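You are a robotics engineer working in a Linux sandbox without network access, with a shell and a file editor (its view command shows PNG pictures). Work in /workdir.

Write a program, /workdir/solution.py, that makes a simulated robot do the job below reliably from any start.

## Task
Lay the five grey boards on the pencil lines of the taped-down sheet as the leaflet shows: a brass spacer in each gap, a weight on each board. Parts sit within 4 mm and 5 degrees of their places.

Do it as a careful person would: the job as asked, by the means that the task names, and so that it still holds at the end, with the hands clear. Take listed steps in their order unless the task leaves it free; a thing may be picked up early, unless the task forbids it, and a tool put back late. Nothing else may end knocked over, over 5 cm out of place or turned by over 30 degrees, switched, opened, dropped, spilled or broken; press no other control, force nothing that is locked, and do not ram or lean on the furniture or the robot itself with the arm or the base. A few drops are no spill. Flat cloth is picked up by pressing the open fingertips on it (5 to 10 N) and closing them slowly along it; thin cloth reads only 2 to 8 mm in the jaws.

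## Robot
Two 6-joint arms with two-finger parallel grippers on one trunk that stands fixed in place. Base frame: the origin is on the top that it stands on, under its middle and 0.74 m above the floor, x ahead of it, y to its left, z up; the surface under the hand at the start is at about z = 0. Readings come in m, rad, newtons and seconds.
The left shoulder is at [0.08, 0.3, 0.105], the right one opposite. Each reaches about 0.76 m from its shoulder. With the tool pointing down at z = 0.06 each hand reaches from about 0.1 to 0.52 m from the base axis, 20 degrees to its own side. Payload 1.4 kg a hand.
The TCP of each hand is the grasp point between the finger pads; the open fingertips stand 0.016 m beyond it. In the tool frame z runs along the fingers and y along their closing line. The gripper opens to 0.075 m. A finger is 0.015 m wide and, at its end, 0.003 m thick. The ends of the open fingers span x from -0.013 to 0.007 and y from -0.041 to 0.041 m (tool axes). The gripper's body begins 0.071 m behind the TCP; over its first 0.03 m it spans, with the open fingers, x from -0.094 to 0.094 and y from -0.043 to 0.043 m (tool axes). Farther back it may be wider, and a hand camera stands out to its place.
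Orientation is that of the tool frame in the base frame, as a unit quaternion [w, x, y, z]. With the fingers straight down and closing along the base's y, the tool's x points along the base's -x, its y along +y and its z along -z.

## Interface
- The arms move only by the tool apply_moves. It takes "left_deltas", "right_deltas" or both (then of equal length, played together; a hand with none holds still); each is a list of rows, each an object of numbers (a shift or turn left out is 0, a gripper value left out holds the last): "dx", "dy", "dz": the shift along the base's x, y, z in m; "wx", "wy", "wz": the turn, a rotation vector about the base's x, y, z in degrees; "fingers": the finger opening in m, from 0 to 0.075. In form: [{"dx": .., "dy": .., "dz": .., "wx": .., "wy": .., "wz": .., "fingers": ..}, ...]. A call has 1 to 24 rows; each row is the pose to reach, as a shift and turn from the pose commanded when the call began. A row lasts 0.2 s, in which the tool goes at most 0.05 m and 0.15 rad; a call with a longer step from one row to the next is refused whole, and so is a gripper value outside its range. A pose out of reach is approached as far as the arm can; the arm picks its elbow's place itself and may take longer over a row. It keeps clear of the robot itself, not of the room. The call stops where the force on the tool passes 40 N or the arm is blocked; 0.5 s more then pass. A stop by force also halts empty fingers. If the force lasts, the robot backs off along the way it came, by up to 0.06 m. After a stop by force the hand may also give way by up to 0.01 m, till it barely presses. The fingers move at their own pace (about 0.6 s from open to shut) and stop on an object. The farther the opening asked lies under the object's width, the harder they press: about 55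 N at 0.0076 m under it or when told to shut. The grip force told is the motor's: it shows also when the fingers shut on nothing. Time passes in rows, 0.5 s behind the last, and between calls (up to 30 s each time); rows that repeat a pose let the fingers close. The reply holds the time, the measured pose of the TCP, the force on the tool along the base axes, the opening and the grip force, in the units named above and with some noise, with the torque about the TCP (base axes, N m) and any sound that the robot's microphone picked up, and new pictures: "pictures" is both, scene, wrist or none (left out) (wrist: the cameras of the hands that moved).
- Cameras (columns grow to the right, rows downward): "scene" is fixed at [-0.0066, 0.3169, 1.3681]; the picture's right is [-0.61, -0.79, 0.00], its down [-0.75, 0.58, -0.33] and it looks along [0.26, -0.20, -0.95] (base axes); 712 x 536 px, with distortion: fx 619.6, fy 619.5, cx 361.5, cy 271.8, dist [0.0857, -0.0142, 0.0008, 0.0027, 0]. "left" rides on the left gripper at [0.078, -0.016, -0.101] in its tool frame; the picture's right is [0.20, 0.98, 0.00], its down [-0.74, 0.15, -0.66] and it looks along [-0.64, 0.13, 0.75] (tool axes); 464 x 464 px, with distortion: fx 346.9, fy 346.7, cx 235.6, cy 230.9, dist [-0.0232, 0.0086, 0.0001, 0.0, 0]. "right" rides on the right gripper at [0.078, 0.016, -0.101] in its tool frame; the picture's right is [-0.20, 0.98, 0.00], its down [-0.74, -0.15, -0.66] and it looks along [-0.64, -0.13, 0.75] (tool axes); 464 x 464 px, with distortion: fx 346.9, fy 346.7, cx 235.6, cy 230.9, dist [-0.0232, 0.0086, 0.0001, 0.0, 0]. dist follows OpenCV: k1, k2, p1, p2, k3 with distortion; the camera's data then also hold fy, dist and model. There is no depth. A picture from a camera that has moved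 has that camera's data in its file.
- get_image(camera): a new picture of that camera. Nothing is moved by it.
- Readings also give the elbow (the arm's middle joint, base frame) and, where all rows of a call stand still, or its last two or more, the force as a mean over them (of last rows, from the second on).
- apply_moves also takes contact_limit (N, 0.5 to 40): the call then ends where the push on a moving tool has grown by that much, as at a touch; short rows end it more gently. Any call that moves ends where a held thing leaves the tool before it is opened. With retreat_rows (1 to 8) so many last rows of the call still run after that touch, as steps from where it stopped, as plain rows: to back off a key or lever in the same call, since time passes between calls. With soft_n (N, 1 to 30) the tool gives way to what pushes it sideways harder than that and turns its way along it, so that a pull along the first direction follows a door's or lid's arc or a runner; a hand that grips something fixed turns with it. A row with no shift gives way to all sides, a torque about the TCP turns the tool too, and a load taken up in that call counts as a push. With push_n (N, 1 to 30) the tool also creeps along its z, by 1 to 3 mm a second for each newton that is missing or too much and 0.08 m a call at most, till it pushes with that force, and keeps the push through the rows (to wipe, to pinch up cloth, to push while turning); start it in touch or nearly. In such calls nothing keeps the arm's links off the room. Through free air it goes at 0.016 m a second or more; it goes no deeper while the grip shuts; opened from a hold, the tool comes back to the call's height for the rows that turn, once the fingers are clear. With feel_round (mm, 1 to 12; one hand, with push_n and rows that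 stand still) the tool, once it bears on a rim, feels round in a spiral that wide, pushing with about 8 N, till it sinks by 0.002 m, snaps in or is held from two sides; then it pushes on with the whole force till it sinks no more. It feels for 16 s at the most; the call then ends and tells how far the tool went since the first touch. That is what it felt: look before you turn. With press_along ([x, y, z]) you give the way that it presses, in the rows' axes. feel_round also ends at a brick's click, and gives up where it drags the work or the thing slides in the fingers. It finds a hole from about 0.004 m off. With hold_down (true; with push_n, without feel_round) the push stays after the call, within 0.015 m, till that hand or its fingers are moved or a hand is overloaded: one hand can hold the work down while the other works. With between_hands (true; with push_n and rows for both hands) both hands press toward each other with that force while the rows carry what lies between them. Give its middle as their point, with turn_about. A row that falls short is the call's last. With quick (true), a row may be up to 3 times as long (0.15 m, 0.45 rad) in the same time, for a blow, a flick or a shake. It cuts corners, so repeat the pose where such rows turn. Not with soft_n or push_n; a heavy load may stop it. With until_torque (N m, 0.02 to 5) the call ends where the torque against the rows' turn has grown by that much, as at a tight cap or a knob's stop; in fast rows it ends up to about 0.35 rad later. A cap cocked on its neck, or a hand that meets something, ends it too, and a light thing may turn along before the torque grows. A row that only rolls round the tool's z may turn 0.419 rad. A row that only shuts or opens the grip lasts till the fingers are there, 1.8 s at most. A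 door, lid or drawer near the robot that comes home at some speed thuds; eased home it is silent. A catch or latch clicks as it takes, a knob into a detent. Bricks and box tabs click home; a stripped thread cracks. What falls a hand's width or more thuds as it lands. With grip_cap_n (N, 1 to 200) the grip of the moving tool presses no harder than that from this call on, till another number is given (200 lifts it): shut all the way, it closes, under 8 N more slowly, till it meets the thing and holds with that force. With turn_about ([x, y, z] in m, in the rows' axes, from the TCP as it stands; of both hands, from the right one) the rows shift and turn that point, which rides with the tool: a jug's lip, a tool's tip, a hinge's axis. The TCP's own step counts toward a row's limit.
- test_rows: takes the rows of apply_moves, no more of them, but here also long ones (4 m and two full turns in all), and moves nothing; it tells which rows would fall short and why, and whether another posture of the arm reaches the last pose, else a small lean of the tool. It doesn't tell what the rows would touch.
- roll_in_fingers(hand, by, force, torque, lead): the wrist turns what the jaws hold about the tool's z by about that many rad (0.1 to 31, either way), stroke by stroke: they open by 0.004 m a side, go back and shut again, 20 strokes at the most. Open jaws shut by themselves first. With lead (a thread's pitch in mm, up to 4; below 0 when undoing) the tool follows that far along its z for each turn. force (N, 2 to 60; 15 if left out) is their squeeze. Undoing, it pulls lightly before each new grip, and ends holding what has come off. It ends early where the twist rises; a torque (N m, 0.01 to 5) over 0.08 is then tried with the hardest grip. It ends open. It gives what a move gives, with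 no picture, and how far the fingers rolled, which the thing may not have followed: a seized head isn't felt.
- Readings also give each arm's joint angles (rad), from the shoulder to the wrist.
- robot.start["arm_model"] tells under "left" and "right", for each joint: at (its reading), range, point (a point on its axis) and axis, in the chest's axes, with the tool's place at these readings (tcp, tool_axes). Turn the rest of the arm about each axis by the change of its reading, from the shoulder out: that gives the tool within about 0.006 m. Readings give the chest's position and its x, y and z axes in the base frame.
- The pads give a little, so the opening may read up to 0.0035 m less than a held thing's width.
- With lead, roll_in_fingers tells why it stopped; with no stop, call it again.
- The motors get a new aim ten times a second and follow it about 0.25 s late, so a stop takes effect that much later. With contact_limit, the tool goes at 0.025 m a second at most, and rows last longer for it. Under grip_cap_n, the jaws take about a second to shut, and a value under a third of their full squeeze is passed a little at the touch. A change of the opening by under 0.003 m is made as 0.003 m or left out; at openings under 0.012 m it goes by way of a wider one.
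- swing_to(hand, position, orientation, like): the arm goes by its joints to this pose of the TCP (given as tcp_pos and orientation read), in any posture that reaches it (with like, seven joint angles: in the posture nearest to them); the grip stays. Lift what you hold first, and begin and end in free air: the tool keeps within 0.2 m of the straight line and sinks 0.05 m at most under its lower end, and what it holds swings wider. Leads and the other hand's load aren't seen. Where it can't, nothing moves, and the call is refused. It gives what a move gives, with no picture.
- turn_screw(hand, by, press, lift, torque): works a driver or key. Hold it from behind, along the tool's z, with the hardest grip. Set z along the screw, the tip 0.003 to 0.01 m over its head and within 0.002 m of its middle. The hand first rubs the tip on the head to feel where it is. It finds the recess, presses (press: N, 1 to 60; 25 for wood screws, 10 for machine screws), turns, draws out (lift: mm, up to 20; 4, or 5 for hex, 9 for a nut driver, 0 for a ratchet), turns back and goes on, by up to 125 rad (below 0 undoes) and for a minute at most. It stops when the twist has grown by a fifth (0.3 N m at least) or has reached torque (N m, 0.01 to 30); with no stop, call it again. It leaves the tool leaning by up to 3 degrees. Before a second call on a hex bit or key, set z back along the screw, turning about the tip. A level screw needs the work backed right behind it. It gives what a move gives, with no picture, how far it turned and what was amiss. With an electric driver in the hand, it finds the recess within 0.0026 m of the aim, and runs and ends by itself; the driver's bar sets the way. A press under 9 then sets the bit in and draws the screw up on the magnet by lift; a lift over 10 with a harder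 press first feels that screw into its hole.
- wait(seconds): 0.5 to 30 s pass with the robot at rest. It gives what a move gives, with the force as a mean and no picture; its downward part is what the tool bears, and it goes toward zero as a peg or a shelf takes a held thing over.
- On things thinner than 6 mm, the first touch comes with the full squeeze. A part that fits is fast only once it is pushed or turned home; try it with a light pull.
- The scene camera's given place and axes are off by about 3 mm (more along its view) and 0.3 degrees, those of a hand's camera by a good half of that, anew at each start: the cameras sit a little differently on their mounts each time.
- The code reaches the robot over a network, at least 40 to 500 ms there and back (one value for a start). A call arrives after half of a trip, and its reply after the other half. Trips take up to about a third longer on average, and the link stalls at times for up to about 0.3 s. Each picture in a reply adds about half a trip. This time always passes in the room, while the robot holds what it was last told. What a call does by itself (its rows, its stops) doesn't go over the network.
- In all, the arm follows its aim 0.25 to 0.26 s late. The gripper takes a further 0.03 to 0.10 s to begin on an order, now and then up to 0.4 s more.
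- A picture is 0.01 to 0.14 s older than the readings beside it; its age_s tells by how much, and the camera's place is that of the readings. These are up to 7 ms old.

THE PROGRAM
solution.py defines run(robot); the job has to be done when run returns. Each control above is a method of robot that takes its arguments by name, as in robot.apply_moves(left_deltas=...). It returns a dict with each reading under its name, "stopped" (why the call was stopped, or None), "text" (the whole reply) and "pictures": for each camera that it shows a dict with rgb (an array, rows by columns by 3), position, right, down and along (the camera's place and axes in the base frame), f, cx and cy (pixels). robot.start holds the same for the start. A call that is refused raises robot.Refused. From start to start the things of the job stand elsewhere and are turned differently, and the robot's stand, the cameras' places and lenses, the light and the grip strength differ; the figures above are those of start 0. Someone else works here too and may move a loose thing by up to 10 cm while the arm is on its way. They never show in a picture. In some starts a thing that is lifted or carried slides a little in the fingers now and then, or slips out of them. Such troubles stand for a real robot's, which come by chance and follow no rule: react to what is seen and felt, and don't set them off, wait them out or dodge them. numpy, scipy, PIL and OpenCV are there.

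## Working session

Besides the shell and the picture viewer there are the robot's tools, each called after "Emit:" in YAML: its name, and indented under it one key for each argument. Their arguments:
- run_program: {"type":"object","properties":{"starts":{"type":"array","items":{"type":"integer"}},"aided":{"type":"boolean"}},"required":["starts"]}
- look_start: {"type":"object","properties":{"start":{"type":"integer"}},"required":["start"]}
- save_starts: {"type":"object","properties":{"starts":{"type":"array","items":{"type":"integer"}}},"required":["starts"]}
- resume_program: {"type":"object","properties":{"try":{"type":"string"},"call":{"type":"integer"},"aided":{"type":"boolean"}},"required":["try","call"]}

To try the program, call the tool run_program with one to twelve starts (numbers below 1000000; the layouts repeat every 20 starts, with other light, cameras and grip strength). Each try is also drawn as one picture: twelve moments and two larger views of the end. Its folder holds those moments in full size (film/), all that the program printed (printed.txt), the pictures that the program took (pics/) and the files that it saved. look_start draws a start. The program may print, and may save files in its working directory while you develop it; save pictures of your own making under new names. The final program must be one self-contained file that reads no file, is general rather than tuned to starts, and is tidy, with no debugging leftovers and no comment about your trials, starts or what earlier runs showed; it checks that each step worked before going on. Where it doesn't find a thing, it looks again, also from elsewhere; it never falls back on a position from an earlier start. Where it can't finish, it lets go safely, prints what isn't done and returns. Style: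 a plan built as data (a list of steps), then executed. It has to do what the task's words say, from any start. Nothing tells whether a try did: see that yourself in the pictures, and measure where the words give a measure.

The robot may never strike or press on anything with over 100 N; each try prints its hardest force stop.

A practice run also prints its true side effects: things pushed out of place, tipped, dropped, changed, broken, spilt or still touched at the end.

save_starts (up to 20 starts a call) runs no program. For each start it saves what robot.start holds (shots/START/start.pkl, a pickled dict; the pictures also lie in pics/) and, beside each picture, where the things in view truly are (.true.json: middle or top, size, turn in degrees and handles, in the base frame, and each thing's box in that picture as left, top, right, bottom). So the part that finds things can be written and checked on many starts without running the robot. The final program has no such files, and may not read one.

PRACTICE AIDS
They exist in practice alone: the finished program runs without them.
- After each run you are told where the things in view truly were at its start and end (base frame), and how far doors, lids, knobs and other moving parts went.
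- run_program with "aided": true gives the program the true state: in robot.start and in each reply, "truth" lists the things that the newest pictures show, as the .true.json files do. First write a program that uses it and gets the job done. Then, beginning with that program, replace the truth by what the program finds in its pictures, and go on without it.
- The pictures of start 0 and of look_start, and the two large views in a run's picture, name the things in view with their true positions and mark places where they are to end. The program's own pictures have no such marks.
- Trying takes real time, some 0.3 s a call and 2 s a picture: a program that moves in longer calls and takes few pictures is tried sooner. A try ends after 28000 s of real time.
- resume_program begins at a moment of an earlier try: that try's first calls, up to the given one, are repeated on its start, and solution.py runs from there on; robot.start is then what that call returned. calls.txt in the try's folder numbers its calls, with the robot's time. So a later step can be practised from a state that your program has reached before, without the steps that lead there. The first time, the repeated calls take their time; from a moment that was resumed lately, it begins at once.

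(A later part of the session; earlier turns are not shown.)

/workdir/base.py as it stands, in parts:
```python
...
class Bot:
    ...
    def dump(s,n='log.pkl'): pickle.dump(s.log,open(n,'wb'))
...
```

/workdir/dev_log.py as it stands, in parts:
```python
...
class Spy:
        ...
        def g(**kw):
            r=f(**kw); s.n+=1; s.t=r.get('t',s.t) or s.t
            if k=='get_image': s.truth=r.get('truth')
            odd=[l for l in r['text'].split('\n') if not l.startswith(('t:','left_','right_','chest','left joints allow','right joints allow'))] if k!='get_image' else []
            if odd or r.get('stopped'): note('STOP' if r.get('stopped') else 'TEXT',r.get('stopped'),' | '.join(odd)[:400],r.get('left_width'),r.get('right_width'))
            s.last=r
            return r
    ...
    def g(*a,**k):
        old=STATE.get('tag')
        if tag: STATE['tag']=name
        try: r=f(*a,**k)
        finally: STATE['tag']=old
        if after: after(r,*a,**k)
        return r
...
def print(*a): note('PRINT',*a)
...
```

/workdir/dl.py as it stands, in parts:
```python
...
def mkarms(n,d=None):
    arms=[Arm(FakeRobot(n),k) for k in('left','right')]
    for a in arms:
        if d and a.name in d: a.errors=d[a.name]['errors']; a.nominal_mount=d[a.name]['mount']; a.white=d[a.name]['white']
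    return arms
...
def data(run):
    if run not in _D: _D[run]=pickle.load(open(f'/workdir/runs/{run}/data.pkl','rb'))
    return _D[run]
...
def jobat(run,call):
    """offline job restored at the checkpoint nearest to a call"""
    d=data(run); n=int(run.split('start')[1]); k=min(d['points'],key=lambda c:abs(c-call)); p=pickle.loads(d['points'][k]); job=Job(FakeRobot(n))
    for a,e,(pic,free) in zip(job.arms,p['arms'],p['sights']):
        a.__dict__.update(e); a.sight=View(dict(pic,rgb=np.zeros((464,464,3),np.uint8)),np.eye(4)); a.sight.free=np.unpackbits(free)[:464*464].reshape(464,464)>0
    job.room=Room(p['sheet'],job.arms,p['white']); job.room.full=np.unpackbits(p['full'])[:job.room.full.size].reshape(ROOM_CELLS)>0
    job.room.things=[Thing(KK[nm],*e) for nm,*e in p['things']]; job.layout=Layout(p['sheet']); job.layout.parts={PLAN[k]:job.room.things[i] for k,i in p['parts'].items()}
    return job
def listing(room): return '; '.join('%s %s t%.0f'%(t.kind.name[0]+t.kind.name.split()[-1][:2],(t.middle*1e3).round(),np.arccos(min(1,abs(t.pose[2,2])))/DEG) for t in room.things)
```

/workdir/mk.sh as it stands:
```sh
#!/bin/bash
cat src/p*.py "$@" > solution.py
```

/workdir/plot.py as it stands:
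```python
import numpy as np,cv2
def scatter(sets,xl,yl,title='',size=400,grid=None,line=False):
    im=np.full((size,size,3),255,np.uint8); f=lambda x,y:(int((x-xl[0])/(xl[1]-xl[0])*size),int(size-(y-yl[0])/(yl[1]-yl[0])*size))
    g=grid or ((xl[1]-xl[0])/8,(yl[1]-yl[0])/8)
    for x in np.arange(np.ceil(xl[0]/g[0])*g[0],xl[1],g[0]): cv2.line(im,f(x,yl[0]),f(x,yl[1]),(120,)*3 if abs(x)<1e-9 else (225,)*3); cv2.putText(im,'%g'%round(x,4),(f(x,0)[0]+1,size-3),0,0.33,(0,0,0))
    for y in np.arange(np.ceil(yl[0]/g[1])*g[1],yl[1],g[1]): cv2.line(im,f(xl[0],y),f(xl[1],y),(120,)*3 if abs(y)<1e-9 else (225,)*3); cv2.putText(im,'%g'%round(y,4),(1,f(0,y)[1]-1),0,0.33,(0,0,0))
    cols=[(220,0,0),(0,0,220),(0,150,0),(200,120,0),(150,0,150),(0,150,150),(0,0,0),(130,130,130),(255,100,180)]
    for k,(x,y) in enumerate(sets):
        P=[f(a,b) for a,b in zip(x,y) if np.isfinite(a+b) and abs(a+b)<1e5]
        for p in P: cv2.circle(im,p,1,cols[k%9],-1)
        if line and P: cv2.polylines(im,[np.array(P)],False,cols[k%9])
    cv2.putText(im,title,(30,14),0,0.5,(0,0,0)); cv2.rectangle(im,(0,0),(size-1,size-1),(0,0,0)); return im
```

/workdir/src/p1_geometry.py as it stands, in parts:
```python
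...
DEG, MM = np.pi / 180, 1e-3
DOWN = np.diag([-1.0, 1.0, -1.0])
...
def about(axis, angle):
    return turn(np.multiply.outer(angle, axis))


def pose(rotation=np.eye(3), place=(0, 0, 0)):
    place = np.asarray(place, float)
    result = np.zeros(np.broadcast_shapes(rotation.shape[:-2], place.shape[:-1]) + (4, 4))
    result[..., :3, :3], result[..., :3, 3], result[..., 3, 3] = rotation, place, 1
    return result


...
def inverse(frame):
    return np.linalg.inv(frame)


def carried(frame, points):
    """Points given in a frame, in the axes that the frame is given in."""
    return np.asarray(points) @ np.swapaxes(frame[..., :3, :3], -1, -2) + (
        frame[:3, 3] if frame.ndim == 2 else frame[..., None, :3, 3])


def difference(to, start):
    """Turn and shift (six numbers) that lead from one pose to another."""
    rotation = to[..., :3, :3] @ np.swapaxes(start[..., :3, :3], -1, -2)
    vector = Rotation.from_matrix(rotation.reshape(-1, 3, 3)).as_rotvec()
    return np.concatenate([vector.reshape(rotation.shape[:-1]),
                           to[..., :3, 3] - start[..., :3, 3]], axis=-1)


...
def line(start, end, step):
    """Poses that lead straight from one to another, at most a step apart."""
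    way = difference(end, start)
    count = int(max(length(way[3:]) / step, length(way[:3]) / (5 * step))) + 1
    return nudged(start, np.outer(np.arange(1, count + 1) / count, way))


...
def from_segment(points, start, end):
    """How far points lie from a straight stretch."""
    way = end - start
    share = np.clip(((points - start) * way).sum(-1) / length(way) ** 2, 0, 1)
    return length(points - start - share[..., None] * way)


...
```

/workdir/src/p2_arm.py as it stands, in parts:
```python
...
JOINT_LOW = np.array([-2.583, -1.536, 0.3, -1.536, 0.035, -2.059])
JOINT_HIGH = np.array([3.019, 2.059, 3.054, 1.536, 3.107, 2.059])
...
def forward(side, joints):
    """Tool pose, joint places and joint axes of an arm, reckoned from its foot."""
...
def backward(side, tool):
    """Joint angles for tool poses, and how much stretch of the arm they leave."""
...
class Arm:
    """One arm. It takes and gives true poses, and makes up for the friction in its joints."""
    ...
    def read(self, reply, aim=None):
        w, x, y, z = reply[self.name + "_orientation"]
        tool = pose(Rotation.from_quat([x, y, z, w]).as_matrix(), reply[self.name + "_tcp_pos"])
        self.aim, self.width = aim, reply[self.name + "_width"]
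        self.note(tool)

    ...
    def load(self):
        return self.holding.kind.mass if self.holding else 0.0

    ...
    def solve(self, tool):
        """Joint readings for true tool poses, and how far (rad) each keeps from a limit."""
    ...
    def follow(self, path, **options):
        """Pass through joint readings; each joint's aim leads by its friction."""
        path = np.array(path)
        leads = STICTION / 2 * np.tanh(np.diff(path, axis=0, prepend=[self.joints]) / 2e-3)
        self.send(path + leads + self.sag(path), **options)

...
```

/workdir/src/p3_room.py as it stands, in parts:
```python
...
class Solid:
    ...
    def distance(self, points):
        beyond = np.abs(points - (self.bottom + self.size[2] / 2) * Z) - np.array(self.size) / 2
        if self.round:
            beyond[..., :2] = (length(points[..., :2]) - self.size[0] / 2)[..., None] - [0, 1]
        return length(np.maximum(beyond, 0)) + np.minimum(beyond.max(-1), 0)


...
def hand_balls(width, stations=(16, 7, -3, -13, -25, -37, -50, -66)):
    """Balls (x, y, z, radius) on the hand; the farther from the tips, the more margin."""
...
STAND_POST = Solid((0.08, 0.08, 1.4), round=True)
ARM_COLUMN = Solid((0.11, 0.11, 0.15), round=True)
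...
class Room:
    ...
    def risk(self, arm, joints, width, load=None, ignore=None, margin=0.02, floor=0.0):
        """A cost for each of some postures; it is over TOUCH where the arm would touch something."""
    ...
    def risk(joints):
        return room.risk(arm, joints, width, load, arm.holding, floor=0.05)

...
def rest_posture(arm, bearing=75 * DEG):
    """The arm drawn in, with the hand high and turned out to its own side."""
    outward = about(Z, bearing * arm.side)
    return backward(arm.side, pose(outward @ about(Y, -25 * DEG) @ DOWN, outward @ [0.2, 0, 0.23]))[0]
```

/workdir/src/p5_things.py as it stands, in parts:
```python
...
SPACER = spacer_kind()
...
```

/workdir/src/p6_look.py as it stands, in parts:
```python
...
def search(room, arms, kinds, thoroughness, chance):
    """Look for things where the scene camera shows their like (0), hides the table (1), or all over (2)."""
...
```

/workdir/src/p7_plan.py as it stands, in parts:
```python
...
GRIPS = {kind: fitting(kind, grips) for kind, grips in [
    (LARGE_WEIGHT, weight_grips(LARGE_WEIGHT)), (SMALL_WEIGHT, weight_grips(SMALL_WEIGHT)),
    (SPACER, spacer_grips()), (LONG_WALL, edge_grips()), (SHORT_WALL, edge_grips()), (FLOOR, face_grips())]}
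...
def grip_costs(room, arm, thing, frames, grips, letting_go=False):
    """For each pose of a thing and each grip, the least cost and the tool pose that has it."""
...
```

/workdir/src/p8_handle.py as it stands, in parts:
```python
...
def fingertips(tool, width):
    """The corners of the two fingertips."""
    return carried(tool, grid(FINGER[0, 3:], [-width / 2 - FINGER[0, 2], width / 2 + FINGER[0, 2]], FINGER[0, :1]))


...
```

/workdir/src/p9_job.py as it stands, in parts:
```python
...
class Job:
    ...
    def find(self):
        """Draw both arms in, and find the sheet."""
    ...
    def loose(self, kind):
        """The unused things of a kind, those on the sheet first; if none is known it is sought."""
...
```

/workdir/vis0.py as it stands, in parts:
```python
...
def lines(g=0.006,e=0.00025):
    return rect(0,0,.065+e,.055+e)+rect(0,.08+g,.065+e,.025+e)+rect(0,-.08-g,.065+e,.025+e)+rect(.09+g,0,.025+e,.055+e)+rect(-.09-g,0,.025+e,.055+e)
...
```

```bash
cd /workdir && cat > t61.py <<'E'
from dl import *
job=jobat('021_start108',423); room=job.room; print(listing(room))
th=job.loose(SPACER)[0]; print(th.pose)
G=GRIPS[SPACER]
for arm in job.arms:
    c,t=grip_costs(room,arm,th,[th.pose],G); print(arm.name,[(i,int(x)) for i,x in enumerate(c[0]) if x<1e5])
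    side=[i for i,g in enumerate(G) if abs((th.pose@g.tool)[2,1])<0.2 and (th.pose@g.tool)[2,2]<-0.5]
    for i in side[:14]:
        for S in SPACER.symmetries:
            tl=th.pose@S@G[i].tool
            if tl[2,2]>-0.5: continue
            j,s=arm.solve(tl[None]); 
            if s[0]>0.01: print(i,G[i].width,'tips',(1e3*(fingertips(tl,G[i].opening)[:,2]-room.sheet[2,3])).round(1),'slack',s.round(2),'risk',room.risk(arm,j,G[i].opening,ignore=th).round())
d=data('021_start108')
for f in d['fits']:
    if f[2] and f[2][0] in (126,134,132): print(f[0],f[2],f[5]); print((f[3][:3,3]*1e3).round(1),(f[4][:3,3]*1e3).round(1), f[4][2,:3])
E
python3 t61.py; sed -n 1,140p src/p5_things.py
```

```text
swe [ 467. -381.   14.] t0; swe [ 444. -139.   13.] t1; swe [ 398. -261.   14.] t2; swe [ 114. -174.   14.] t1; lwe [374.  61.  27.] t0; ssp [374.   1.  19.] t1; ssp [373. 119.  19.] t1; ssp [261. -39.  20.] t74; ssp [442.  58.  18.] t1; swa [470.  61.  13.] t0; lwa [374. 149.  13.] t0; swa [275.  62.  13.] t0; lwa [374. -27.  13.] t1; fbo [373.  61.  13.] t0
[[ 0.72  0.16  0.68  0.26]
 [ 0.7  -0.22 -0.68 -0.03]
 [ 0.04  0.96 -0.27  0.02]
 [ 0.    0.    0.    1.  ]]
left []
69 0.026 tips [-1.1  1.2 -0.9  1.4] slack [0.25] risk [1026.]
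right []
66 0.026 tips [-1.1  1.2  9.  11.3] slack [0.48] risk [1048.]
67 0.026 tips [-1.1  1.2  6.1  8.4] slack [0.59] risk [1026.]
68 0.026 tips [-1.1  1.2  2.7  5. ] slack [0.63] risk [1026.]
69 0.026 tips [-1.1  1.2 -0.9  1.4] slack [0.52] risk [1026.]
70 0.026 tips [ 8.4  6.1  1.3 -1. ] slack [0.42] risk [1026.]
71 0.026 tips [11.3  9.   1.3 -1. ] slack [0.2] risk [1026.]
locate [126, 127] 0.608295121068046
[257.2 -34.4  24.9] [257.1 -34.8  22. ] [ 0.04  0.96 -0.27]
locate [132, 133] 0.8797193014624155
[373.9   0.7  13.4] [373.7   0.7  12.6] [-0.01  0.03  1.  ]
locate [134, 135] 0.6128836784982709
[258.2 -35.3  22.5] [256.9 -34.7  21.1] [ 0.03  0.96 -0.28]
# ---------------------------------------------------------------- the things

@dataclass(eq=False)
class Kind:
    """A sort of thing: its shape, and the poses in which it may rest over a spot of the table."""
    name: str
    solids: list
    mass: float
    rests: list
    symmetries: np.ndarray

    @property
    def stuff(self):
        return self.solids[0].stuff

    @cached_property
    def core(self):
        """Points well inside the parts that are made of the thing's main stuff."""
        shares = grid(*[np.linspace(-0.4, 0.4, n) for n in (4, 3, 2)])
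        return np.vstack([
            shares * solid.size * ([0.75, 0.75, 1] if solid.round else 1) + solid.corners.mean(0)
            for solid in self.solids if solid.stuff == self.stuff])


@dataclass(eq=False)
class Thing:
    """`measured`: seen closely since it was last touched; `laid`: and found to lie well."""
    kind: Kind
    pose: np.ndarray
    laid: bool = False
    measured: bool = False

    @property
    def middle(self):
        return carried(self.pose, self.kind.core.mean(0))

    @property
    def flat(self):
        return self.kind.stuff == "card" and abs(self.pose[2, 2]) > 0.95

    def hulls(self, frame=np.eye(4)):
        return [carried(frame @ self.pose, solid.corners) for solid in self.kind.solids]


def resting(solids, rotation, height=0.0):
    """The pose in which a turned shape stands over the origin."""
    corners = np.vstack([solid.corners for solid in solids]) @ rotation.T
    middle = solids[0].corners.mean(0) @ rotation.T
    return pose(rotation, [-middle[0], -middle[1], height - corners[:, 2].min()])


def board_kind(name, x, y, rests):
    solids = [Solid((x, y, BOARD), -BOARD / 2, stuff="card")]
    return Kind(name, solids, 0.02, [resting(solids, *rest) for rest in rests],
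                pose(turn(np.pi * np.array([0 * X, X, Y, Z]))))


def weight_kind(name, diameter, mass):
    solids = [Solid((diameter, diameter, 0.0256), 0, True, "iron", 0.7 * MM),
              Solid((0.0177, 0.0177, 0.0089), 0.0346, True, "brass", 0.5 * MM),
              Solid((0.01, 0.01, 0.009), 0.0256, True)]
    return Kind(name, solids, mass, [resting(solids, about(X, tilt * DEG)) for tilt in (0, 90)],
                pose(about(Z, np.arange(0, 360, 10) * DEG)))


def spacer_kind():
    solids = [Solid((0.0257, 0.0113, 0.0187), 0.004, stuff="brass", bevel=1.2 * MM),
              Solid((0.07, 0.0218, 0.0023), 0.002, stuff="brass", bevel=0.8 * MM),
              Solid((0.07, 0.0054, 0.002), 0, stuff="brass")]
    leans = [0 * X, 0.5 * X, 0.3 * Y, 105 * DEG * X]
    return Kind("spacer", solids, 0.08, [resting(solids, turn(lean)) for lean in leans],
                pose(about(Z, np.array([0, np.pi]))))


FLAT, HOLDER_HEIGHT = np.eye(3), 0.025
FLOOR = board_kind("floor board", *FLOOR_SIZE, [(about(X, 90 * DEG), 0.006), (FLAT, 0)])
LONG_WALL = board_kind("long wall", FLOOR_SIZE[0], WALL_HEIGHT, [(FLAT, 0.02), (FLAT, 0)])
SHORT_WALL = board_kind("short wall", FLOOR_SIZE[1], WALL_HEIGHT, [(FLAT, 0.02), (FLAT, 0)])
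LARGE_WEIGHT = weight_kind("large weight", 0.0515, 0.43)
SMALL_WEIGHT = weight_kind("small weight", 0.0294, 0.16)
SPACER = spacer_kind()
WALLS = [LONG_WALL, SHORT_WALL]
FAMILIES = [[LARGE_WEIGHT, SMALL_WEIGHT], [SPACER], WALLS, [FLOOR]]


def by_face(kind, frame):
    """Whether a thing is known by the face that it shows: lying boards are, as their rims are dim."""
    return kind.stuff == "card" and abs(frame[2, 2]) > 0.3


def outline(view, kind, frame, spacing=5.0):
    """Points on a thing's outline in a view: for each stuff the points and outward normals."""
    rims, found = [], {}
    for solid in kind.solids:
        corners = solid.kernel
        if by_face(kind, frame):
            corners = corners[4:] if (view.place - frame[:3, 3]) @ frame[:3, 2] > 0 else corners[:4]
        corners = carried(frame, corners)
        pixels = view.project(corners)
        order = cv2.convexHull(pixels.astype(np.float32), returnPoints=False).ravel()
        order = np.r_[order, order[0]]
        sides = np.diff(pixels[order], axis=0)
        rims.append((solid, corners[order], pixels[order], unit(sides)[:, ::-1] * [1, -1],
                     np.r_[0, np.cumsum(length(sides))]))
    lowest = HOLDER_HEIGHT if kind is FLOOR and not by_face(kind, frame) else -np.inf
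    for solid, corners, pixels, normals, run in (rim for rim in rims if rim[0].stuff):
        stations = np.linspace(0, run[-1], int(np.clip(run[-1] / spacing, 16, 90)), endpoint=False)
        stations += stations[1] / 2
        normals = normals[np.clip(np.searchsorted(run, stations) - 1, 0, len(normals) - 1)]
        points = np.stack([np.interp(stations, run, column) for column in corners.T], -1)
        points += solid.bevel * normals @ view.camera[:3, :2].T
        spots, shown = view.project(points), points[:, 2] > lowest
        for other, _, rim, outward, _ in rims:
            if other is not solid and other.stuff != "iron":
                beyond = ((spots[:, None] - rim[:-1]) * outward).sum(-1).max(1)
                shown &= beyond > view.pixels_for(other.bevel, frame[:3, 3]) - 0.1
        found.setdefault(solid.stuff, []).append(np.c_[points, normals][shown])
    return {stuff: np.vstack(rows) for stuff, rows in found.items()}


def seek_edges(view, stuff, pixels, normals, reach, innermost):
    """How far out along the normals a stuff ends, whether it does so, and where that can be seen."""
    offsets = np.arange(-reach - 4, reach + 4.1, 0.5 if reach < 5 else 1.0)
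    scan = pixels[:, None] + offsets[:, None] * normals[:, None]
    span, rows = round(3 / (offsets[1] - offsets[0])), np.arange(len(pixels))
    free = ndimage.minimum_filter1d(view.on(view.free, scan), span + 1, axis=1)
    inside = np.cumsum(view.on(view.stuff[stuff], scan), axis=1) / span
    fall = np.zeros(inside.shape)
    fall[:, span:-span] = 2 * inside[:, span:-span] - inside[:, :-2 * span] - inside[:, 2 * span:]
    best = (fall * free - 0.4 * np.abs(offsets) / (reach + 4)).argmax(1)
    found, seen = (fall * free)[rows, best] > 0.45, free[:, len(offsets) // 2]
    if reach >= 5:
        return offsets[best] + 0.5, found, seen
    along = normals[:, None, ::-1] * [1, -1]
    colours = np.mean([sample(view.smooth, scan + k * along) for k in (-1.2, 0, 1.2)], axis=0)
    change = length(ndimage.gaussian_filter1d(colours, 1.2, axis=1, order=1, mode="nearest"))
    change *= np.abs(offsets - offsets[best, None]) < (5 if innermost else 3)
    if innermost:
        crest = (change >= ndimage.maximum_filter1d(change, 3, axis=1)) & (change > 0.013)
        best, found = crest.argmax(1), found & crest.any(1)
```

```bash
cd /workdir && cat > dev_e9.py <<'E'


def run(robot):
    import pickle
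    job=Job(robot); job.find(); rng=np.random.default_rng(0); out=[]
    def gaps(arm,j):
        balls=hand_balls(0.04); tools,pl,_=forward(arm.side,j); pl=carried(arm.foot,pl); P=carried(arm.foot@tools,balls[:,:3])
        oa=carried(arm.foot,forward(arm.side,rest_posture(arm))[1][1:3])*[1,-1,1]
        own=(from_segment(P,pl[:,None,1],pl[:,None,2])-balls[:,3]).min(1)
        col=(ARM_COLUMN.distance(P-arm.foot[:3,3])-balls[:,3]).min(1)
        fore=pl[:,None,3]+np.linspace(0,1,6)[:,None]*(pl[:,None,2]-pl[:,None,3])
        oth=np.minimum((from_segment(P,*oa)-balls[:,3]).min(1)-0.06,from_segment(fore,*oa).min(1)-0.122)
        return np.minimum(own-0.04,col),oth
    for arm in job.arms:
        arm.follow([rest_posture(arm,20*DEG)],fingers=0.04)
        N=200000
        R=about(Z,rng.uniform(0,2*np.pi,N))@about(Y,-rng.uniform(-45,60,N)*DEG)@about(X,rng.normal(0,3,N)*DEG)@DOWN
        P=np.c_[rng.uniform(-0.05,0.4,N),rng.uniform(-0.4,0.5,N)*arm.side,0.03+rng.uniform(0,1,N)**2*0.2]
        j,st=backward(arm.side,inverse(arm.foot)@pose(R,P)); ok=(st>0.01)&(np.minimum(j-JOINT_LOW,JOINT_HIGH-j).min(1)>0.02); j=j[ok][:20000]
        g=np.hstack([np.array(gaps(arm,j[i:i+2000])) for i in range(0,len(j),2000)])
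        for which in (0,1):
            sel=np.flatnonzero((g[which]<-0.02)&(g[1-which]>0.05))[:110]
            for i in sel:
                T=j[i]; mid=T.copy(); mid[1:4]=[rest_posture(arm)[1]+0.2,rest_posture(arm)[2]-0.3,T[3]] if which else [T[1],T[2]-0.7,T[3]]
                if which: mid[0]=T[0]-0.7; mid[1:4]=T[1:4]
                path=np.linspace(mid,T,60); gg=gaps(arm,path)[which]; k=max(np.argmax(gg<0.05),0)
                js=np.vstack([np.linspace(arm.aim,mid,5)[1:],np.linspace(path[k],T,20)])
                steps=difference(forward(arm.side,js)[0],forward(arm.side,arm.aim)[0])
                rows=[dict(zip(("wx","wy","wz","dx","dy","dz"),(r/([DEG]*3+[1]*3)).tolist())) for r in steps]
                try: r=robot.test_rows(**{arm.name+'_deltas':rows}); txt=r['text']
                except robot.Refused as e: txt='REFUSED '+str(e)
                out.append((arm.name,which,js,txt))
        arm.follow([rest_posture(arm)])
    pickle.dump(out,open('self.pkl','wb')); print(len(out))
E
./mk.sh dev_e9.py && cat > t62.py <<'E'
from dl import *
exec(open('dev_e9.py').read().replace("job.find();",""))
class R(FakeRobot):
    Refused=KeyError
    def test_rows(s,**k): return dict(text='')
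Arm.follow=lambda *a,**k:None
t=time.time(); run(R(0)); print(time.time()-t)
E
python3 t62.py; rm self.pkl
```

```text
440
4.447324752807617
```

Emit:
run_program:
  starts: [0]
  aided: true

```text
start 0: the program ran to its end; ended at 50 s after 447 calls; force stops 0; side effects: none; picture: runs/022_start0/film.png
truly, at the start (base frame, m): grey floor board middle [0.515, -0.3, 0.061], turned 0.0 degrees; long wall board middle [0.47, 0.391, 0.021], turned -90.0 degrees; long wall board middle [0.472, 0.3, 0.021], turned -92.0 degrees; short wall board middle [0.316, 0.389, 0.021], turned -95.0 degrees; short wall board middle [0.315, 0.306, 0.021], turned -92.0 degrees; brass spacer middle [0.366, -0.197, 0.019], turned 102.0 degrees; brass spacer middle [0.35, -0.116, 0.012], turned -90.0 degrees; brass spacer middle [0.25, -0.217, 0.016], turned -139.0 degrees; brass spacer middle [0.158, -0.242, 0.012], turned 124.0 degrees; large iron weight middle [0.442, -0.179, 0.022], turned 1.0 degrees; small iron weight middle [0.383, -0.362, 0.022], turned 47.0 degrees; small iron weight middle [0.58, -0.19, 0.022], turned -31.0 degrees; small iron weight middle [0.441, -0.283, 0.022], turned -69.0 degrees; small iron weight middle [0.589, -0.29, 0.022], turned -124.0 degrees; six-sided bottom board middle [0.33, -0.475, 0.059], turned -180.0 degrees; pressing pad middle [0.465, -0.475, 0.015], turned -90.0 degrees
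truly, at the end (base frame, m): grey floor board middle [0.515, -0.3, 0.061], turned 0.0 degrees; long wall board middle [0.47, 0.391, 0.021], turned -90.0 degrees; long wall board middle [0.472, 0.3, 0.021], turned -92.0 degrees; short wall board middle [0.316, 0.389, 0.021], turned -95.0 degrees; short wall board middle [0.315, 0.306, 0.021], turned -92.0 degrees; brass spacer middle [0.366, -0.197, 0.019], turned 102.0 degrees; brass spacer middle [0.35, -0.116, 0.012], turned -90.0 degrees; brass spacer middle [0.25, -0.217, 0.016], turned -139.0 degrees; brass spacer middle [0.158, -0.242, 0.012], turned 124.0 degrees; large iron weight middle [0.442, -0.179, 0.022], turned 1.0 degrees; small iron weight middle [0.383, -0.362, 0.022], turned 47.0 degrees; small iron weight middle [0.58, -0.19, 0.022], turned -31.0 degrees; small iron weight middle [0.441, -0.283, 0.022], turned -69.0 degrees; small iron weight middle [0.589, -0.29, 0.022], turned -124.0 degrees; six-sided bottom board middle [0.33, -0.475, 0.059], turned -180.0 degrees; small wall board middle [0.31, -0.615, 0.029], turned -90.0 degrees
440
```

```bash
cd /workdir && cat > t63.py <<'E'
from dl import *
import re
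O=pickle.load(open('runs/022_start0/self.pkl','rb'))
for k in (0,1,2,120,121,122): print(O[k][0],O[k][1],O[k][3][:500].replace('\n',' | '));
print(Counter(re.sub(r'[\d.\-]+','#',l)[:110] for o in O for l in o[3].split('\n')).most_common(14))
E
python3 t63.py
```

```text
left 0 left hand would fall short: row 16, 17, 18, 19, 20, 21, 22, 23, 24 (row 16: the arm would meet the robot's body; short by 0.011 m and 0.035 rad; no clear posture reaches the last pose from here)
left 0 left hand would fall short: row 19, 20, 21, 22, 23, 24 (row 19: the arm would meet the robot's body; short by 0.012 m and 0.035 rad; no clear posture reaches the last pose from here; it does with the tool turned by [-0.244, 0.454, -0.087] rad about the base axes)
left 0 every row is in reach
left 1 left hand would fall short: row 14, 15, 16, 17, 18, 19, 20, 21, 22, 23, 24 (row 14: the arm would meet the robot's body; short by 0.004 m and 0.0 rad; no clear posture reaches the last pose from here)
left 1 left hand would fall short: row 17, 18, 19, 20, 21, 22, 23, 24 (row 17: the arm would meet the other arm; short by 0.004 m and 0.0 rad; no clear posture reaches the last pose from here)
left 1 left hand would fall short: row 16, 17, 18, 19, 20, 21, 22, 23, 24 (row 16: the arm would meet the robot's body; short by 0.004 m and 0.0 rad; no clear posture reaches the last pose from here)
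[("right hand would fall short: row #, #, #, #, #, #, # (row #: the arm would meet the robot's body; short by # m", 16), ("left hand would fall short: row #, #, #, #, #, #, #, #, # (row #: the arm would meet the robot's body; short b", 15), ("left hand would fall short: row #, #, #, #, #, #, #, # (row #: the arm would meet the robot's body; short by #", 15), ('every row is in reach', 14), ("left hand would fall short: row #, #, #, #, #, #, #, #, #, # (row #: the arm would meet the robot's body; shor", 13), ("right hand would fall short: row #, #, #, #, #, #, #, #, #, #, # (row #: the arm would meet the robot's body; ", 13), ("right hand would fall short: row #, #, #, #, #, #, #, #, #, # (row #: the arm would meet the robot's body; sho", 13), ("left hand would fall short: row #, #, #, #, #, #, # (row #: the arm would meet the robot's body; short by # m ", 12), ("right hand would fall short: row #, #, #, #, # (row #: the arm would meet the robot's body; short by # m and #", 12), ("right hand would fall short: row #, #, #, #, #, #, #, #, # (row #: the arm would meet the robot's body; short ", 12), ('left hand would fall short: row #, #, #, #, #, #, #, #, #, #, # (row #: the arm would meet the other arm; shor', 11), ("right hand would fall short: row #, #, #, #, #, #, #, # (row #: the arm would meet the robot's body; short by ", 11), ('right hand would fall short: row #, #, #, #, #, #, #, #, #, #, #, #, #, #, #, #, #, #, #, #, # (row #: joint #', 10), ("left hand would fall short: row #, #, #, #, #, #, #, #, #, #, # (row #: the arm would meet the robot's body; s", 9)]
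```

```bash
cd /workdir && cat > t63.py <<'E'
from dl import *
import re
O=pickle.load(open('runs/022_start0/self.pkl','rb')); arms={a.name:a for a in mkarms(0)}
def metrics(arm,j):
    balls=hand_balls(0.04); tools,pl,_=forward(arm.side,j); pl=carried(arm.foot,pl); P=carried(arm.foot@tools,balls[:,:3]); r=balls[:,3]
    oa=carried(arm.foot,forward(arm.side,rest_posture(arm))[1])*[1,-1,1]
    fore=pl[3]+np.linspace(0,1,6)[:,None]*(pl[2]-pl[3])
    m=dict(own=(from_segment(P,pl[1],pl[2])-r).min(),col=(ARM_COLUMN.distance(P-arm.foot[:3,3])-r).min(),
      post=(STAND_POST.distance(P)-r).min(),postf=STAND_POST.distance(fore).min()-.04,ocol=(ARM_COLUMN.distance(P-arm.foot[:3,3]*[1,-1,1])-r).min(),
      oup=(from_segment(P,oa[1],oa[2])-r).min(),ofore=(from_segment(P,oa[2],oa[3])-r).min(),fup=from_segment(fore,oa[1],oa[2]).min(),ffore=from_segment(fore,oa[2],oa[3]).min())
    return {k:v*1e3 for k,v in m.items()}
B=[];OK=[]
for name,which,js,txt in O:
    m=re.search(r'\(row (\d+): ([^;]*);',txt); arm=arms[name]
    k=int(m[1])-1 if m else 24
    if m and 'meet' in m[2] and k>4: B.append((name,which,m[2][19:],js[k-1],js[k],metrics(arm,js[k-1]),metrics(arm,js[k]),txt))
    elif m: OK.append((which,k,m[2][:40]))
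print(Counter((w,k<=4,re.sub(r'\d','',t)) for w,k,t in OK))
print(Counter((b[1],b[2]) for b in B))
pickle.dump(B,open('v/B.pkl','wb'))
keys=list(B[0][5])
for grp in sorted(set((b[1],b[2]) for b in B)):
    print(grp); A=np.array([[b[5][k] for k in keys] for b in B if (b[1],b[2])==grp])
    for i,k in enumerate(keys): print('  ',k,np.percentile(A[:,i],[0,10,25,50,75,90,100]).round())
import matplotlib; matplotlib.use('Agg')
E
python3 t63.py 2>&1 | grep -v -i "matplotlib\|Traceback\|File"
```

```text
Counter({(1, True, 'joint  at its end ( is at the shoulder'): 29, (0, True, 'joint  at its end ( is at the shoulder'): 22, (0, True, "the arm can't take that pose from this p"): 11, (0, True, "the arm would meet the robot's body"): 4, (1, True, 'joint ,  at its end ( is at the shoul'): 4, (1, False, 'joint  at its end ( is at the shoulder'): 2, (0, True, 'joint ,  at its end ( is at the shoul'): 1, (1, True, 'the arm would meet the other arm'): 1, (1, True, "the arm can't take that pose from this p"): 1})
Counter({(0, "the robot's body"): 173, (1, 'the other arm'): 135, (1, "the robot's body"): 43})
(0, "the robot's body")
   own [ 1. 21. 30. 39. 44. 48. 69.]
   col [-38. -15.  -7.   0.  12.  22.  40.]
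   post [ 17.  78. 139. 211. 269. 303. 337.]
   postf [-11.  66. 116. 167. 214. 226. 302.]
   ocol [296. 355. 407. 486. 541. 584. 606.]
   oup [292. 349. 403. 478. 535. 576. 607.]
   ofore [292. 349. 403. 478. 535. 576. 607.]
   fup [280. 354. 400. 451. 509. 520. 592.]
   ffore [280. 354. 400. 451. 509. 520. 592.]
(1, 'the other arm')
   own [132. 170. 217. 241. 267. 275. 280.]
   col [239. 281. 314. 344. 380. 412. 461.]
   post [-15.  43.  76. 105. 144. 177. 220.]
   postf [ 1.  9. 15. 25. 35. 52. 77.]
   ocol [-24.  -9.   1.  19.  42.  60. 123.]
   oup [ 28.  38.  46.  58.  75.  86. 100.]
   ofore [ 50.  80.  95. 115. 137. 165. 214.]
   fup [ 91. 100. 107. 122. 157. 175. 224.]
   ffore [104. 108. 113. 132. 164. 186. 224.]
(1, "the robot's body")
   own [130. 204. 224. 243. 263. 271. 278.]
   col [216. 307. 328. 352. 394. 428. 453.]
   post [-45.  56.  88. 126. 163. 185. 204.]
   postf [-2. 18. 22. 27. 36. 70. 88.]
   ocol [-9. -2.  6. 14. 26. 39. 80.]
   oup [ 39.  51.  58.  66.  85.  99. 105.]
   ofore [112. 125. 128. 138. 161. 171. 213.]
   fup [101. 106. 112. 126. 140. 189. 223.]
   ffore [112. 116. 126. 140. 166. 212. 255.]
    ^^^^^^^^^^^^^^^^^
```

```bash
cd /workdir && cat plot.py | head -30; cat > t64.py <<'E'
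from dl import *
B=pickle.load(open('v/B.pkl','rb'))
def panel(sel,kx,ky,lim,lines):
    im=np.full((420,420,3),255,np.uint8); f=lambda x,y:(int((x-lim[0])/(lim[1]-lim[0])*400+10),int(410-(y-lim[2])/(lim[3]-lim[2])*400))
    for t in range(-100,400,10):
        c=(200,200,200) if t%50==0 else (238,238,238)
        cv2.line(im,f(t,lim[2]),f(t,lim[3]),c); cv2.line(im,f(lim[0],t),f(lim[1],t),c)
        if t%50==0 or lim[1]-lim[0]<120 and t%20==0: cv2.putText(im,str(t),(f(t,0)[0],415),0,.35,(0,0,0)); cv2.putText(im,str(t),(0,f(0,t)[1]),0,.35,(0,0,0))
    for b in sel: cv2.arrowedLine(im,f(b[5][kx],b[5][ky]),f(b[6][kx],b[6][ky]),(0,0,255) if b[0]=='left' else (255,0,0),1,tipLength=.3)
    cv2.line(im,f(lines[0],lim[2]),f(lines[0],lim[3]),(0,160,0)); cv2.line(im,f(lim[0],lines[1]),f(lim[1],lines[1]),(0,160,0)); cv2.putText(im,kx+' / '+ky,(150,20),0,.5,(0,0,0)); return im
g=lambda w,s:[b for b in B if b[1]==w and s in b[2]]
cv2.imwrite('v/a.png',np.hstack([panel(g(0,'body'),'own','col',(0,80,-40,50),(40,0)),panel(g(1,'other'),'oup','fup',(20,120,80,230),(60,122)),panel(g(1,'body'),'ocol','postf',(-20,90,-10,90),(0,0))]))
E
python3 t64.py
```

```text
import numpy as np,cv2
def scatter(sets,xl,yl,title='',size=400,grid=None,line=False):
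    im=np.full((size,size,3),255,np.uint8); f=lambda x,y:(int((x-xl[0])/(xl[1]-xl[0])*size),int(size-(y-yl[0])/(yl[1]-yl[0])*size))
    g=grid or ((xl[1]-xl[0])/8,(yl[1]-yl[0])/8)
    for x in np.arange(np.ceil(xl[0]/g[0])*g[0],xl[1],g[0]): cv2.line(im,f(x,yl[0]),f(x,yl[1]),(120,)*3 if abs(x)<1e-9 else (225,)*3); cv2.putText(im,'%g'%round(x,4),(f(x,0)[0]+1,size-3),0,0.33,(0,0,0))
    for y in np.arange(np.ceil(yl[0]/g[1])*g[1],yl[1],g[1]): cv2.line(im,f(xl[0],y),f(xl[1],y),(120,)*3 if abs(y)<1e-9 else (225,)*3); cv2.putText(im,'%g'%round(y,4),(1,f(0,y)[1]-1),0,0.33,(0,0,0))
    cols=[(220,0,0),(0,0,220),(0,150,0),(200,120,0),(150,0,150),(0,150,150),(0,0,0),(130,130,130),(255,100,180)]
    for k,(x,y) in enumerate(sets):
        P=[f(a,b) for a,b in zip(x,y) if np.isfinite(a+b) and abs(a+b)<1e5]
        for p in P: cv2.circle(im,p,1,cols[k%9],-1)
        if line and P: cv2.polylines(im,[np.array(P)],False,cols[k%9])
    cv2.putText(im,title,(30,14),0,0.5,(0,0,0)); cv2.rectangle(im,(0,0),(size-1,size-1),(0,0,0)); return im
```

View /workdir/v/a.png

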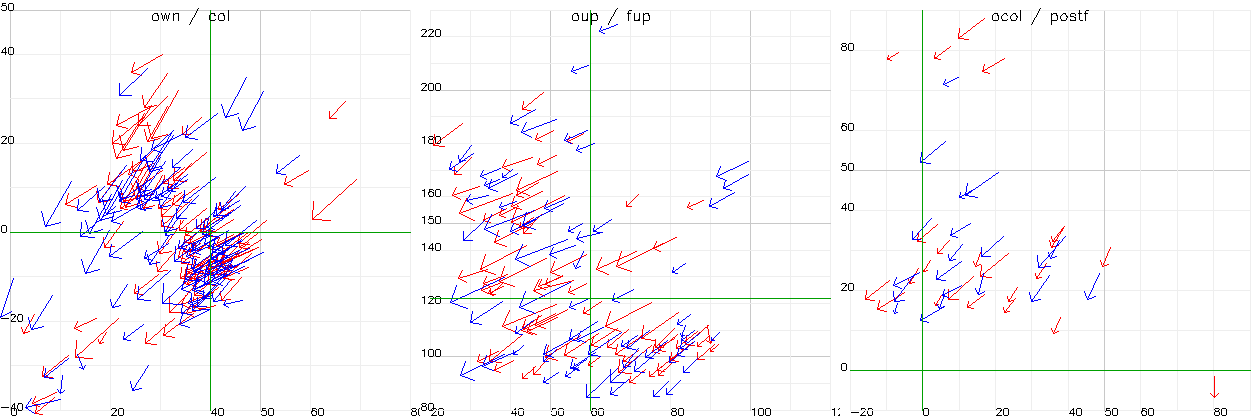

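```bash
cd /workdir && cat > t65.py <<'E'
from dl import *
B=pickle.load(open('v/B.pkl','rb')); arms={a.name:a for a in mkarms(0)}
for b in B:
    m=b[6]
    if m['own']>37 and m['col']>0 and m['oup']>60 and m['fup']>122 and m['ocol']>0 and m['postf']>0:
        arm=arms[b[0]]; j=b[4]; balls=hand_balls(0.04); tools,pl,_=forward(arm.side,j); pl=carried(arm.foot,pl); T=arm.foot@tools; P=carried(T,balls[:,:3]); r=balls[:,3]
        oa=carried(arm.foot,forward(arm.side,rest_posture(arm))[1])*[1,-1,1]
        if b[1]==0: f=lambda p:ARM_COLUMN.distance(p-arm.foot[:3,3]); g=lambda p:from_segment(p,pl[1],pl[2])
        else: f=lambda p:ARM_COLUMN.distance(p-arm.foot[:3,3]*[1,-1,1]); g=lambda p:from_segment(p,oa[1],oa[2])
        a,c=f(P)-r,g(P)-r
        print(b[0][0],b[1],b[2][4:9],np.degrees(j).round().astype(int),'col %.0f'%(a.min()*1e3),(balls[a.argmin(),:3]*1e3).round().astype(int),'z%.0f'%(P[a.argmin(),2]*1e3),'up %.0f'%(c.min()*1e3),(balls[c.argmin(),:3]*1e3).round().astype(int),'kn/wr col',(f(pl[3:5])*1e3).round(),'up',(g(pl[3:5])*1e3).round(),'postf %.0f'%m['postf'])
E
python3 t65.py
```

```text
l 0 robot [ -90  -35  140   78   68 -114] col 11 [-57 -48 -66] z148 up 55 [-24 -47 -50] kn/wr col [177. 110.] up [203. 157.] postf 99
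l 0 robot [-14 -49 147  49  52 -45] col 5 [  86  -16 -110] z109 up 42 [  86  -16 -110] kn/wr col [157. 110.] up [185. 165.] postf 198
l 0 robot [-85 -18 146  69  70  35] col 0 [  6  48 -66] z110 up 38 [  6  48 -66] kn/wr col [154.  98.] up [188. 145.] postf 165
l 0 robot [124 -31 139  75  88  31] col 1 [  6  47 -50] z126 up 39 [  6  40 -37] kn/wr col [181. 117.] up [206. 164.] postf 108
l 0 robot [ 85 -33 156  55 133 -76] col 26 [-56 -35 -83] z93 up 64 [-56 -35 -83] kn/wr col [109.  63.] up [153. 115.] postf 120
l 0 robot [116 -52 137  84 115 -52] col 3 [-38 -47 -50] z155 up 61 [-53 -47 -50] kn/wr col [199. 127.] up [211. 163.] postf 176
l 1 robot [ 83  43  70  40 104  31] col 12 [-41 -48 -66] z110 up 71 [-56 -35 -83] kn/wr col [156.  91.] up [123. 116.] postf 16
l 1 other [ 82  32  63  54 105  33] col 56 [ -6 -27  -3] z154 up 76 [-32 -35 -83] kn/wr col [266. 195.] up [141. 119.] postf 23
l 1 robot [ 71  48  70  39  34 -62] col 16 [-8 23 16] z29 up 98 [-88  24 -66] kn/wr col [183. 156.] up [205. 207.] postf 75
l 1 other [ 81  32  57  71  81 -33] col 97 [-39 -21 -25] z194 up 69 [-79 -35 -83] kn/wr col [294. 223.] up [156. 132.] postf 27
l 1 other [ 80  33  55  60 103  24] col 72 [ -8 -23  16] z161 up 84 [-32 -35 -83] kn/wr col [290. 219.] up [156. 127.] postf 33
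l 1 other [81 41 46 64 97 21] col 43 [-13 -25   7] z154 up 67 [-41 -48 -66] kn/wr col [266. 196.] up [134. 115.] postf 27
l 1 robot [ 82  51  67  12 128  27] col 16 [  86  -16 -110] z22 up 66 [ -44    0 -175] kn/wr col [113.  55.] up [128. 105.] postf 23
l 1 robot [ 81  45  66  66 138  86] col 49 [  86  -16 -110] z54 up 101 [ -44    0 -175] kn/wr col [156. 112.] up [127. 142.] postf 26
l 1 robot [ 80  47  65  50 138  69] col 36 [  86  -16 -110] z43 up 95 [ -44    0 -175] kn/wr col [148.  97.] up [134. 136.] postf 32
l 1 other [80 38 58 30 97  3] col 40 [  7 -27  -3] z170 up 62 [ -9 -35 -83] kn/wr col [240. 178.] up [133. 111.] postf 29
l 1 robot [69 57 57 62 48 90] col 10 [  7 -23  16] z28 up 64 [  86  -16 -110] kn/wr col [176. 167.] up [213. 223.] postf 83
r 0 robot [-28 -47 153  30  71 -19] col 5 [  86   16 -110] z88 up 42 [  86   16 -110] kn/wr col [128. 105.] up [165. 162.] postf 159
r 0 robot [-14 -38 151  70 116 -68] col 1 [-32  35 -83] z126 up 39 [-56  35 -83] kn/wr col [134.  70.] up [172. 124.] postf 196
r 0 robot [-25 -17 148  66 119 -42] col 13 [  6  48 -66] z106 up 53 [ -9  35 -83] kn/wr col [145.  93.] up [181. 140.] postf 196
r 0 robot [-136  -12  137   74   71   23] col 23 [  6 -47 -50] z112 up 47 [  86  -16 -110] kn/wr col [190. 133.] up [212. 174.] postf 208
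r 0 robot [-143  -24  144   70  101  -39] col 1 [  6  47 -50] z102 up 37 [  6  47 -50] kn/wr col [161. 103.] up [193. 152.] postf 199
r 0 robot [-47  -8 135  75 110 -20] col 26 [  6  47 -50] z112 up 43 [  86   16 -110] kn/wr col [197. 139.] up [215. 177.] postf 211
r 0 robot [ -4 -11 143  70  73  29] col 4 [  6 -47 -50] z94 up 41 [  6 -47 -50] kn/wr col [167. 113.] up [196. 155.] postf 219
r 0 robot [  -4  -43  147   68  111 -101] col 4 [-79  35 -83] z133 up 41 [-88  48 -66] kn/wr col [154.  90.] up [185. 143.] postf 215
r 1 robot [ 81  45  68  26 135  40] col 32 [  86   16 -110] z51 up 74 [ -44    0 -175] kn/wr col [146.  82.] up [130. 114.] postf 26
r 1 other [ 81  29  61  61 124  46] col 106 [  6  47 -50] z214 up 93 [ -44    0 -175] kn/wr col [298. 227.] up [163. 131.] postf 26
r 1 robot [ 80  47  61  56  71 -49] col 8 [-88 -24 -66] z127 up 66 [-79 -12 -83] kn/wr col [163. 106.] up [130. 133.] postf 34
r 1 robot [ 78  47  60  55  62 -53] col 10 [-88 -24 -66] z135 up 67 [-88 -24 -66] kn/wr col [168. 115.] up [145. 147.] postf 43
r 1 robot [ 83  43  75  33 138  53] col 45 [  86   16 -110] z28 up 88 [ -44    0 -175] kn/wr col [139.  84.] up [135. 127.] postf 18
r 1 other [ 86  35  80  31 125  42] col 29 [-10  48 -66] z115 up 81 [ -44    0 -175] kn/wr col [176. 107.] up [132. 117.] postf 4
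r 1 robot [ 78  43  70  43  60 -52] col 12 [-88 -24 -66] z136 up 68 [-88 -24 -66] kn/wr col [170. 119.] up [155. 154.] postf 44
r 1 other [ 76  56  41  78  60 -83] col 6 [-88 -48 -66] z148 up 61 [-88 -48 -66] kn/wr col [176. 126.] up [147. 153.] postf 49
r 1 other [ 81  30  59  68 146  63] col 99 [  86   16 -110] z187 up 90 [ -44    0 -175] kn/wr col [293. 222.] up [156. 131.] postf 24
r 1 robot [ 72  64  37  64  34 -71] col 6 [ -8 -20  16] z36 up 81 [-53 -22 -37] kn/wr col [167. 139.] up [187. 190.] postf 71
r 1 other [ 79  13  79  45  50 -36] col 90 [  7 -23  16] z210 up 62 [-88 -24 -66] kn/wr col [347. 276.] up [222. 174.] postf 35
r 1 other [ 81  25  73  33 130  27] col 104 [  86   16 -110] z182 up 92 [ -44    0 -175] kn/wr col [284. 216.] up [167. 130.] postf 28
```

```bash
cd /workdir && grep -h "would meet" runs/*/events.txt | cut -c1-330 | head; grep -n -B3 -A8 "would meet" runs/021_start102/events.txt | cut -c1-150 | head -40
```

```text
 1225   3244 TEXT None right hand out of reach, approached as far as the arm can: row 3 (row 3: the arm would meet the other arm; short by 0.013 m and 0.035 rad) 0.075 0.0255
 1227   3248 TEXT None right hand out of reach, approached as far as the arm can: row 3 (row 3: the arm would meet the other arm; short by 0.01 m and 0.07 rad) 0.075 0.0255
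  345    833 TEXT None left hand out of reach, approached as far as the arm can: row 1 (row 1: the arm would meet the other arm; short by 0.006 m and 0.0 rad) 0.0115 0.0749
  347    836 TEXT None left hand out of reach, approached as far as the arm can: row 1 (row 1: the arm would meet the other arm; short by 0.004 m and 0.0 rad) 0.0115 0.0749
  354    847 TEXT None left hand out of reach, approached as far as the arm can: row 2 (row 2: the arm would meet the other arm; short by 0.004 m and 0.0 rad) 0.0305 0.0749
84-  335    809 MOVE spacer [115.8 -133.6 5.2] left cost 3 tilt 18 w 0.012 final
85-  339    818   fit locate spacer [105, 106] 0.88 [-0.7 -0.3 3.0] [0.2 -0.1 -0.0]
86-  344    831   picked, width 0.0115
87:  345    833 TEXT None left hand out of reach, approached as far as the arm can: row 1 (row 1: the arm would meet the other arm; short by 0.006 m a
88-  345    833 PRINT lay spacer (left): the left arm stopped short (out of reach)
89:  347    836 TEXT None left hand out of reach, approached as far as the arm can: row 1 (row 1: the arm would meet the other arm; short by 0.004 m a
90:  354    847 TEXT None left hand out of reach, approached as far as the arm can: row 2 (row 2: the arm would meet the other arm; short by 0.004 m a
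91-  354    847 PRINT lay spacer (left): the left arm stopped short (out of reach)
92-  362    870 stock 110 fbo lwa lwa lwe ssp ssp ssp ssp swa swa swe swe swe swe
93-  362    870 ADVANCE spacer (left)
94-  362    870 MOVE spacer [114.3 -139.7 11.1] left cost 3 tilt 30 w 0.012 final
95-  368    889   fit locate spacer [110, 111] 0.90 [1.0 2.0 -2.7] [0.8 -2.4 -0.3]
96-  374    905   picked, width 0.0112
97-  376    911   fit put spacer [112] 0.84 [-2.2 0.1 0.1] [0.0 -1.7 0.2]
98-  380    920   fit put spacer [113] 0.86 [-0.0 0.1 0.7] [-0.1 0.3 0.1]
```

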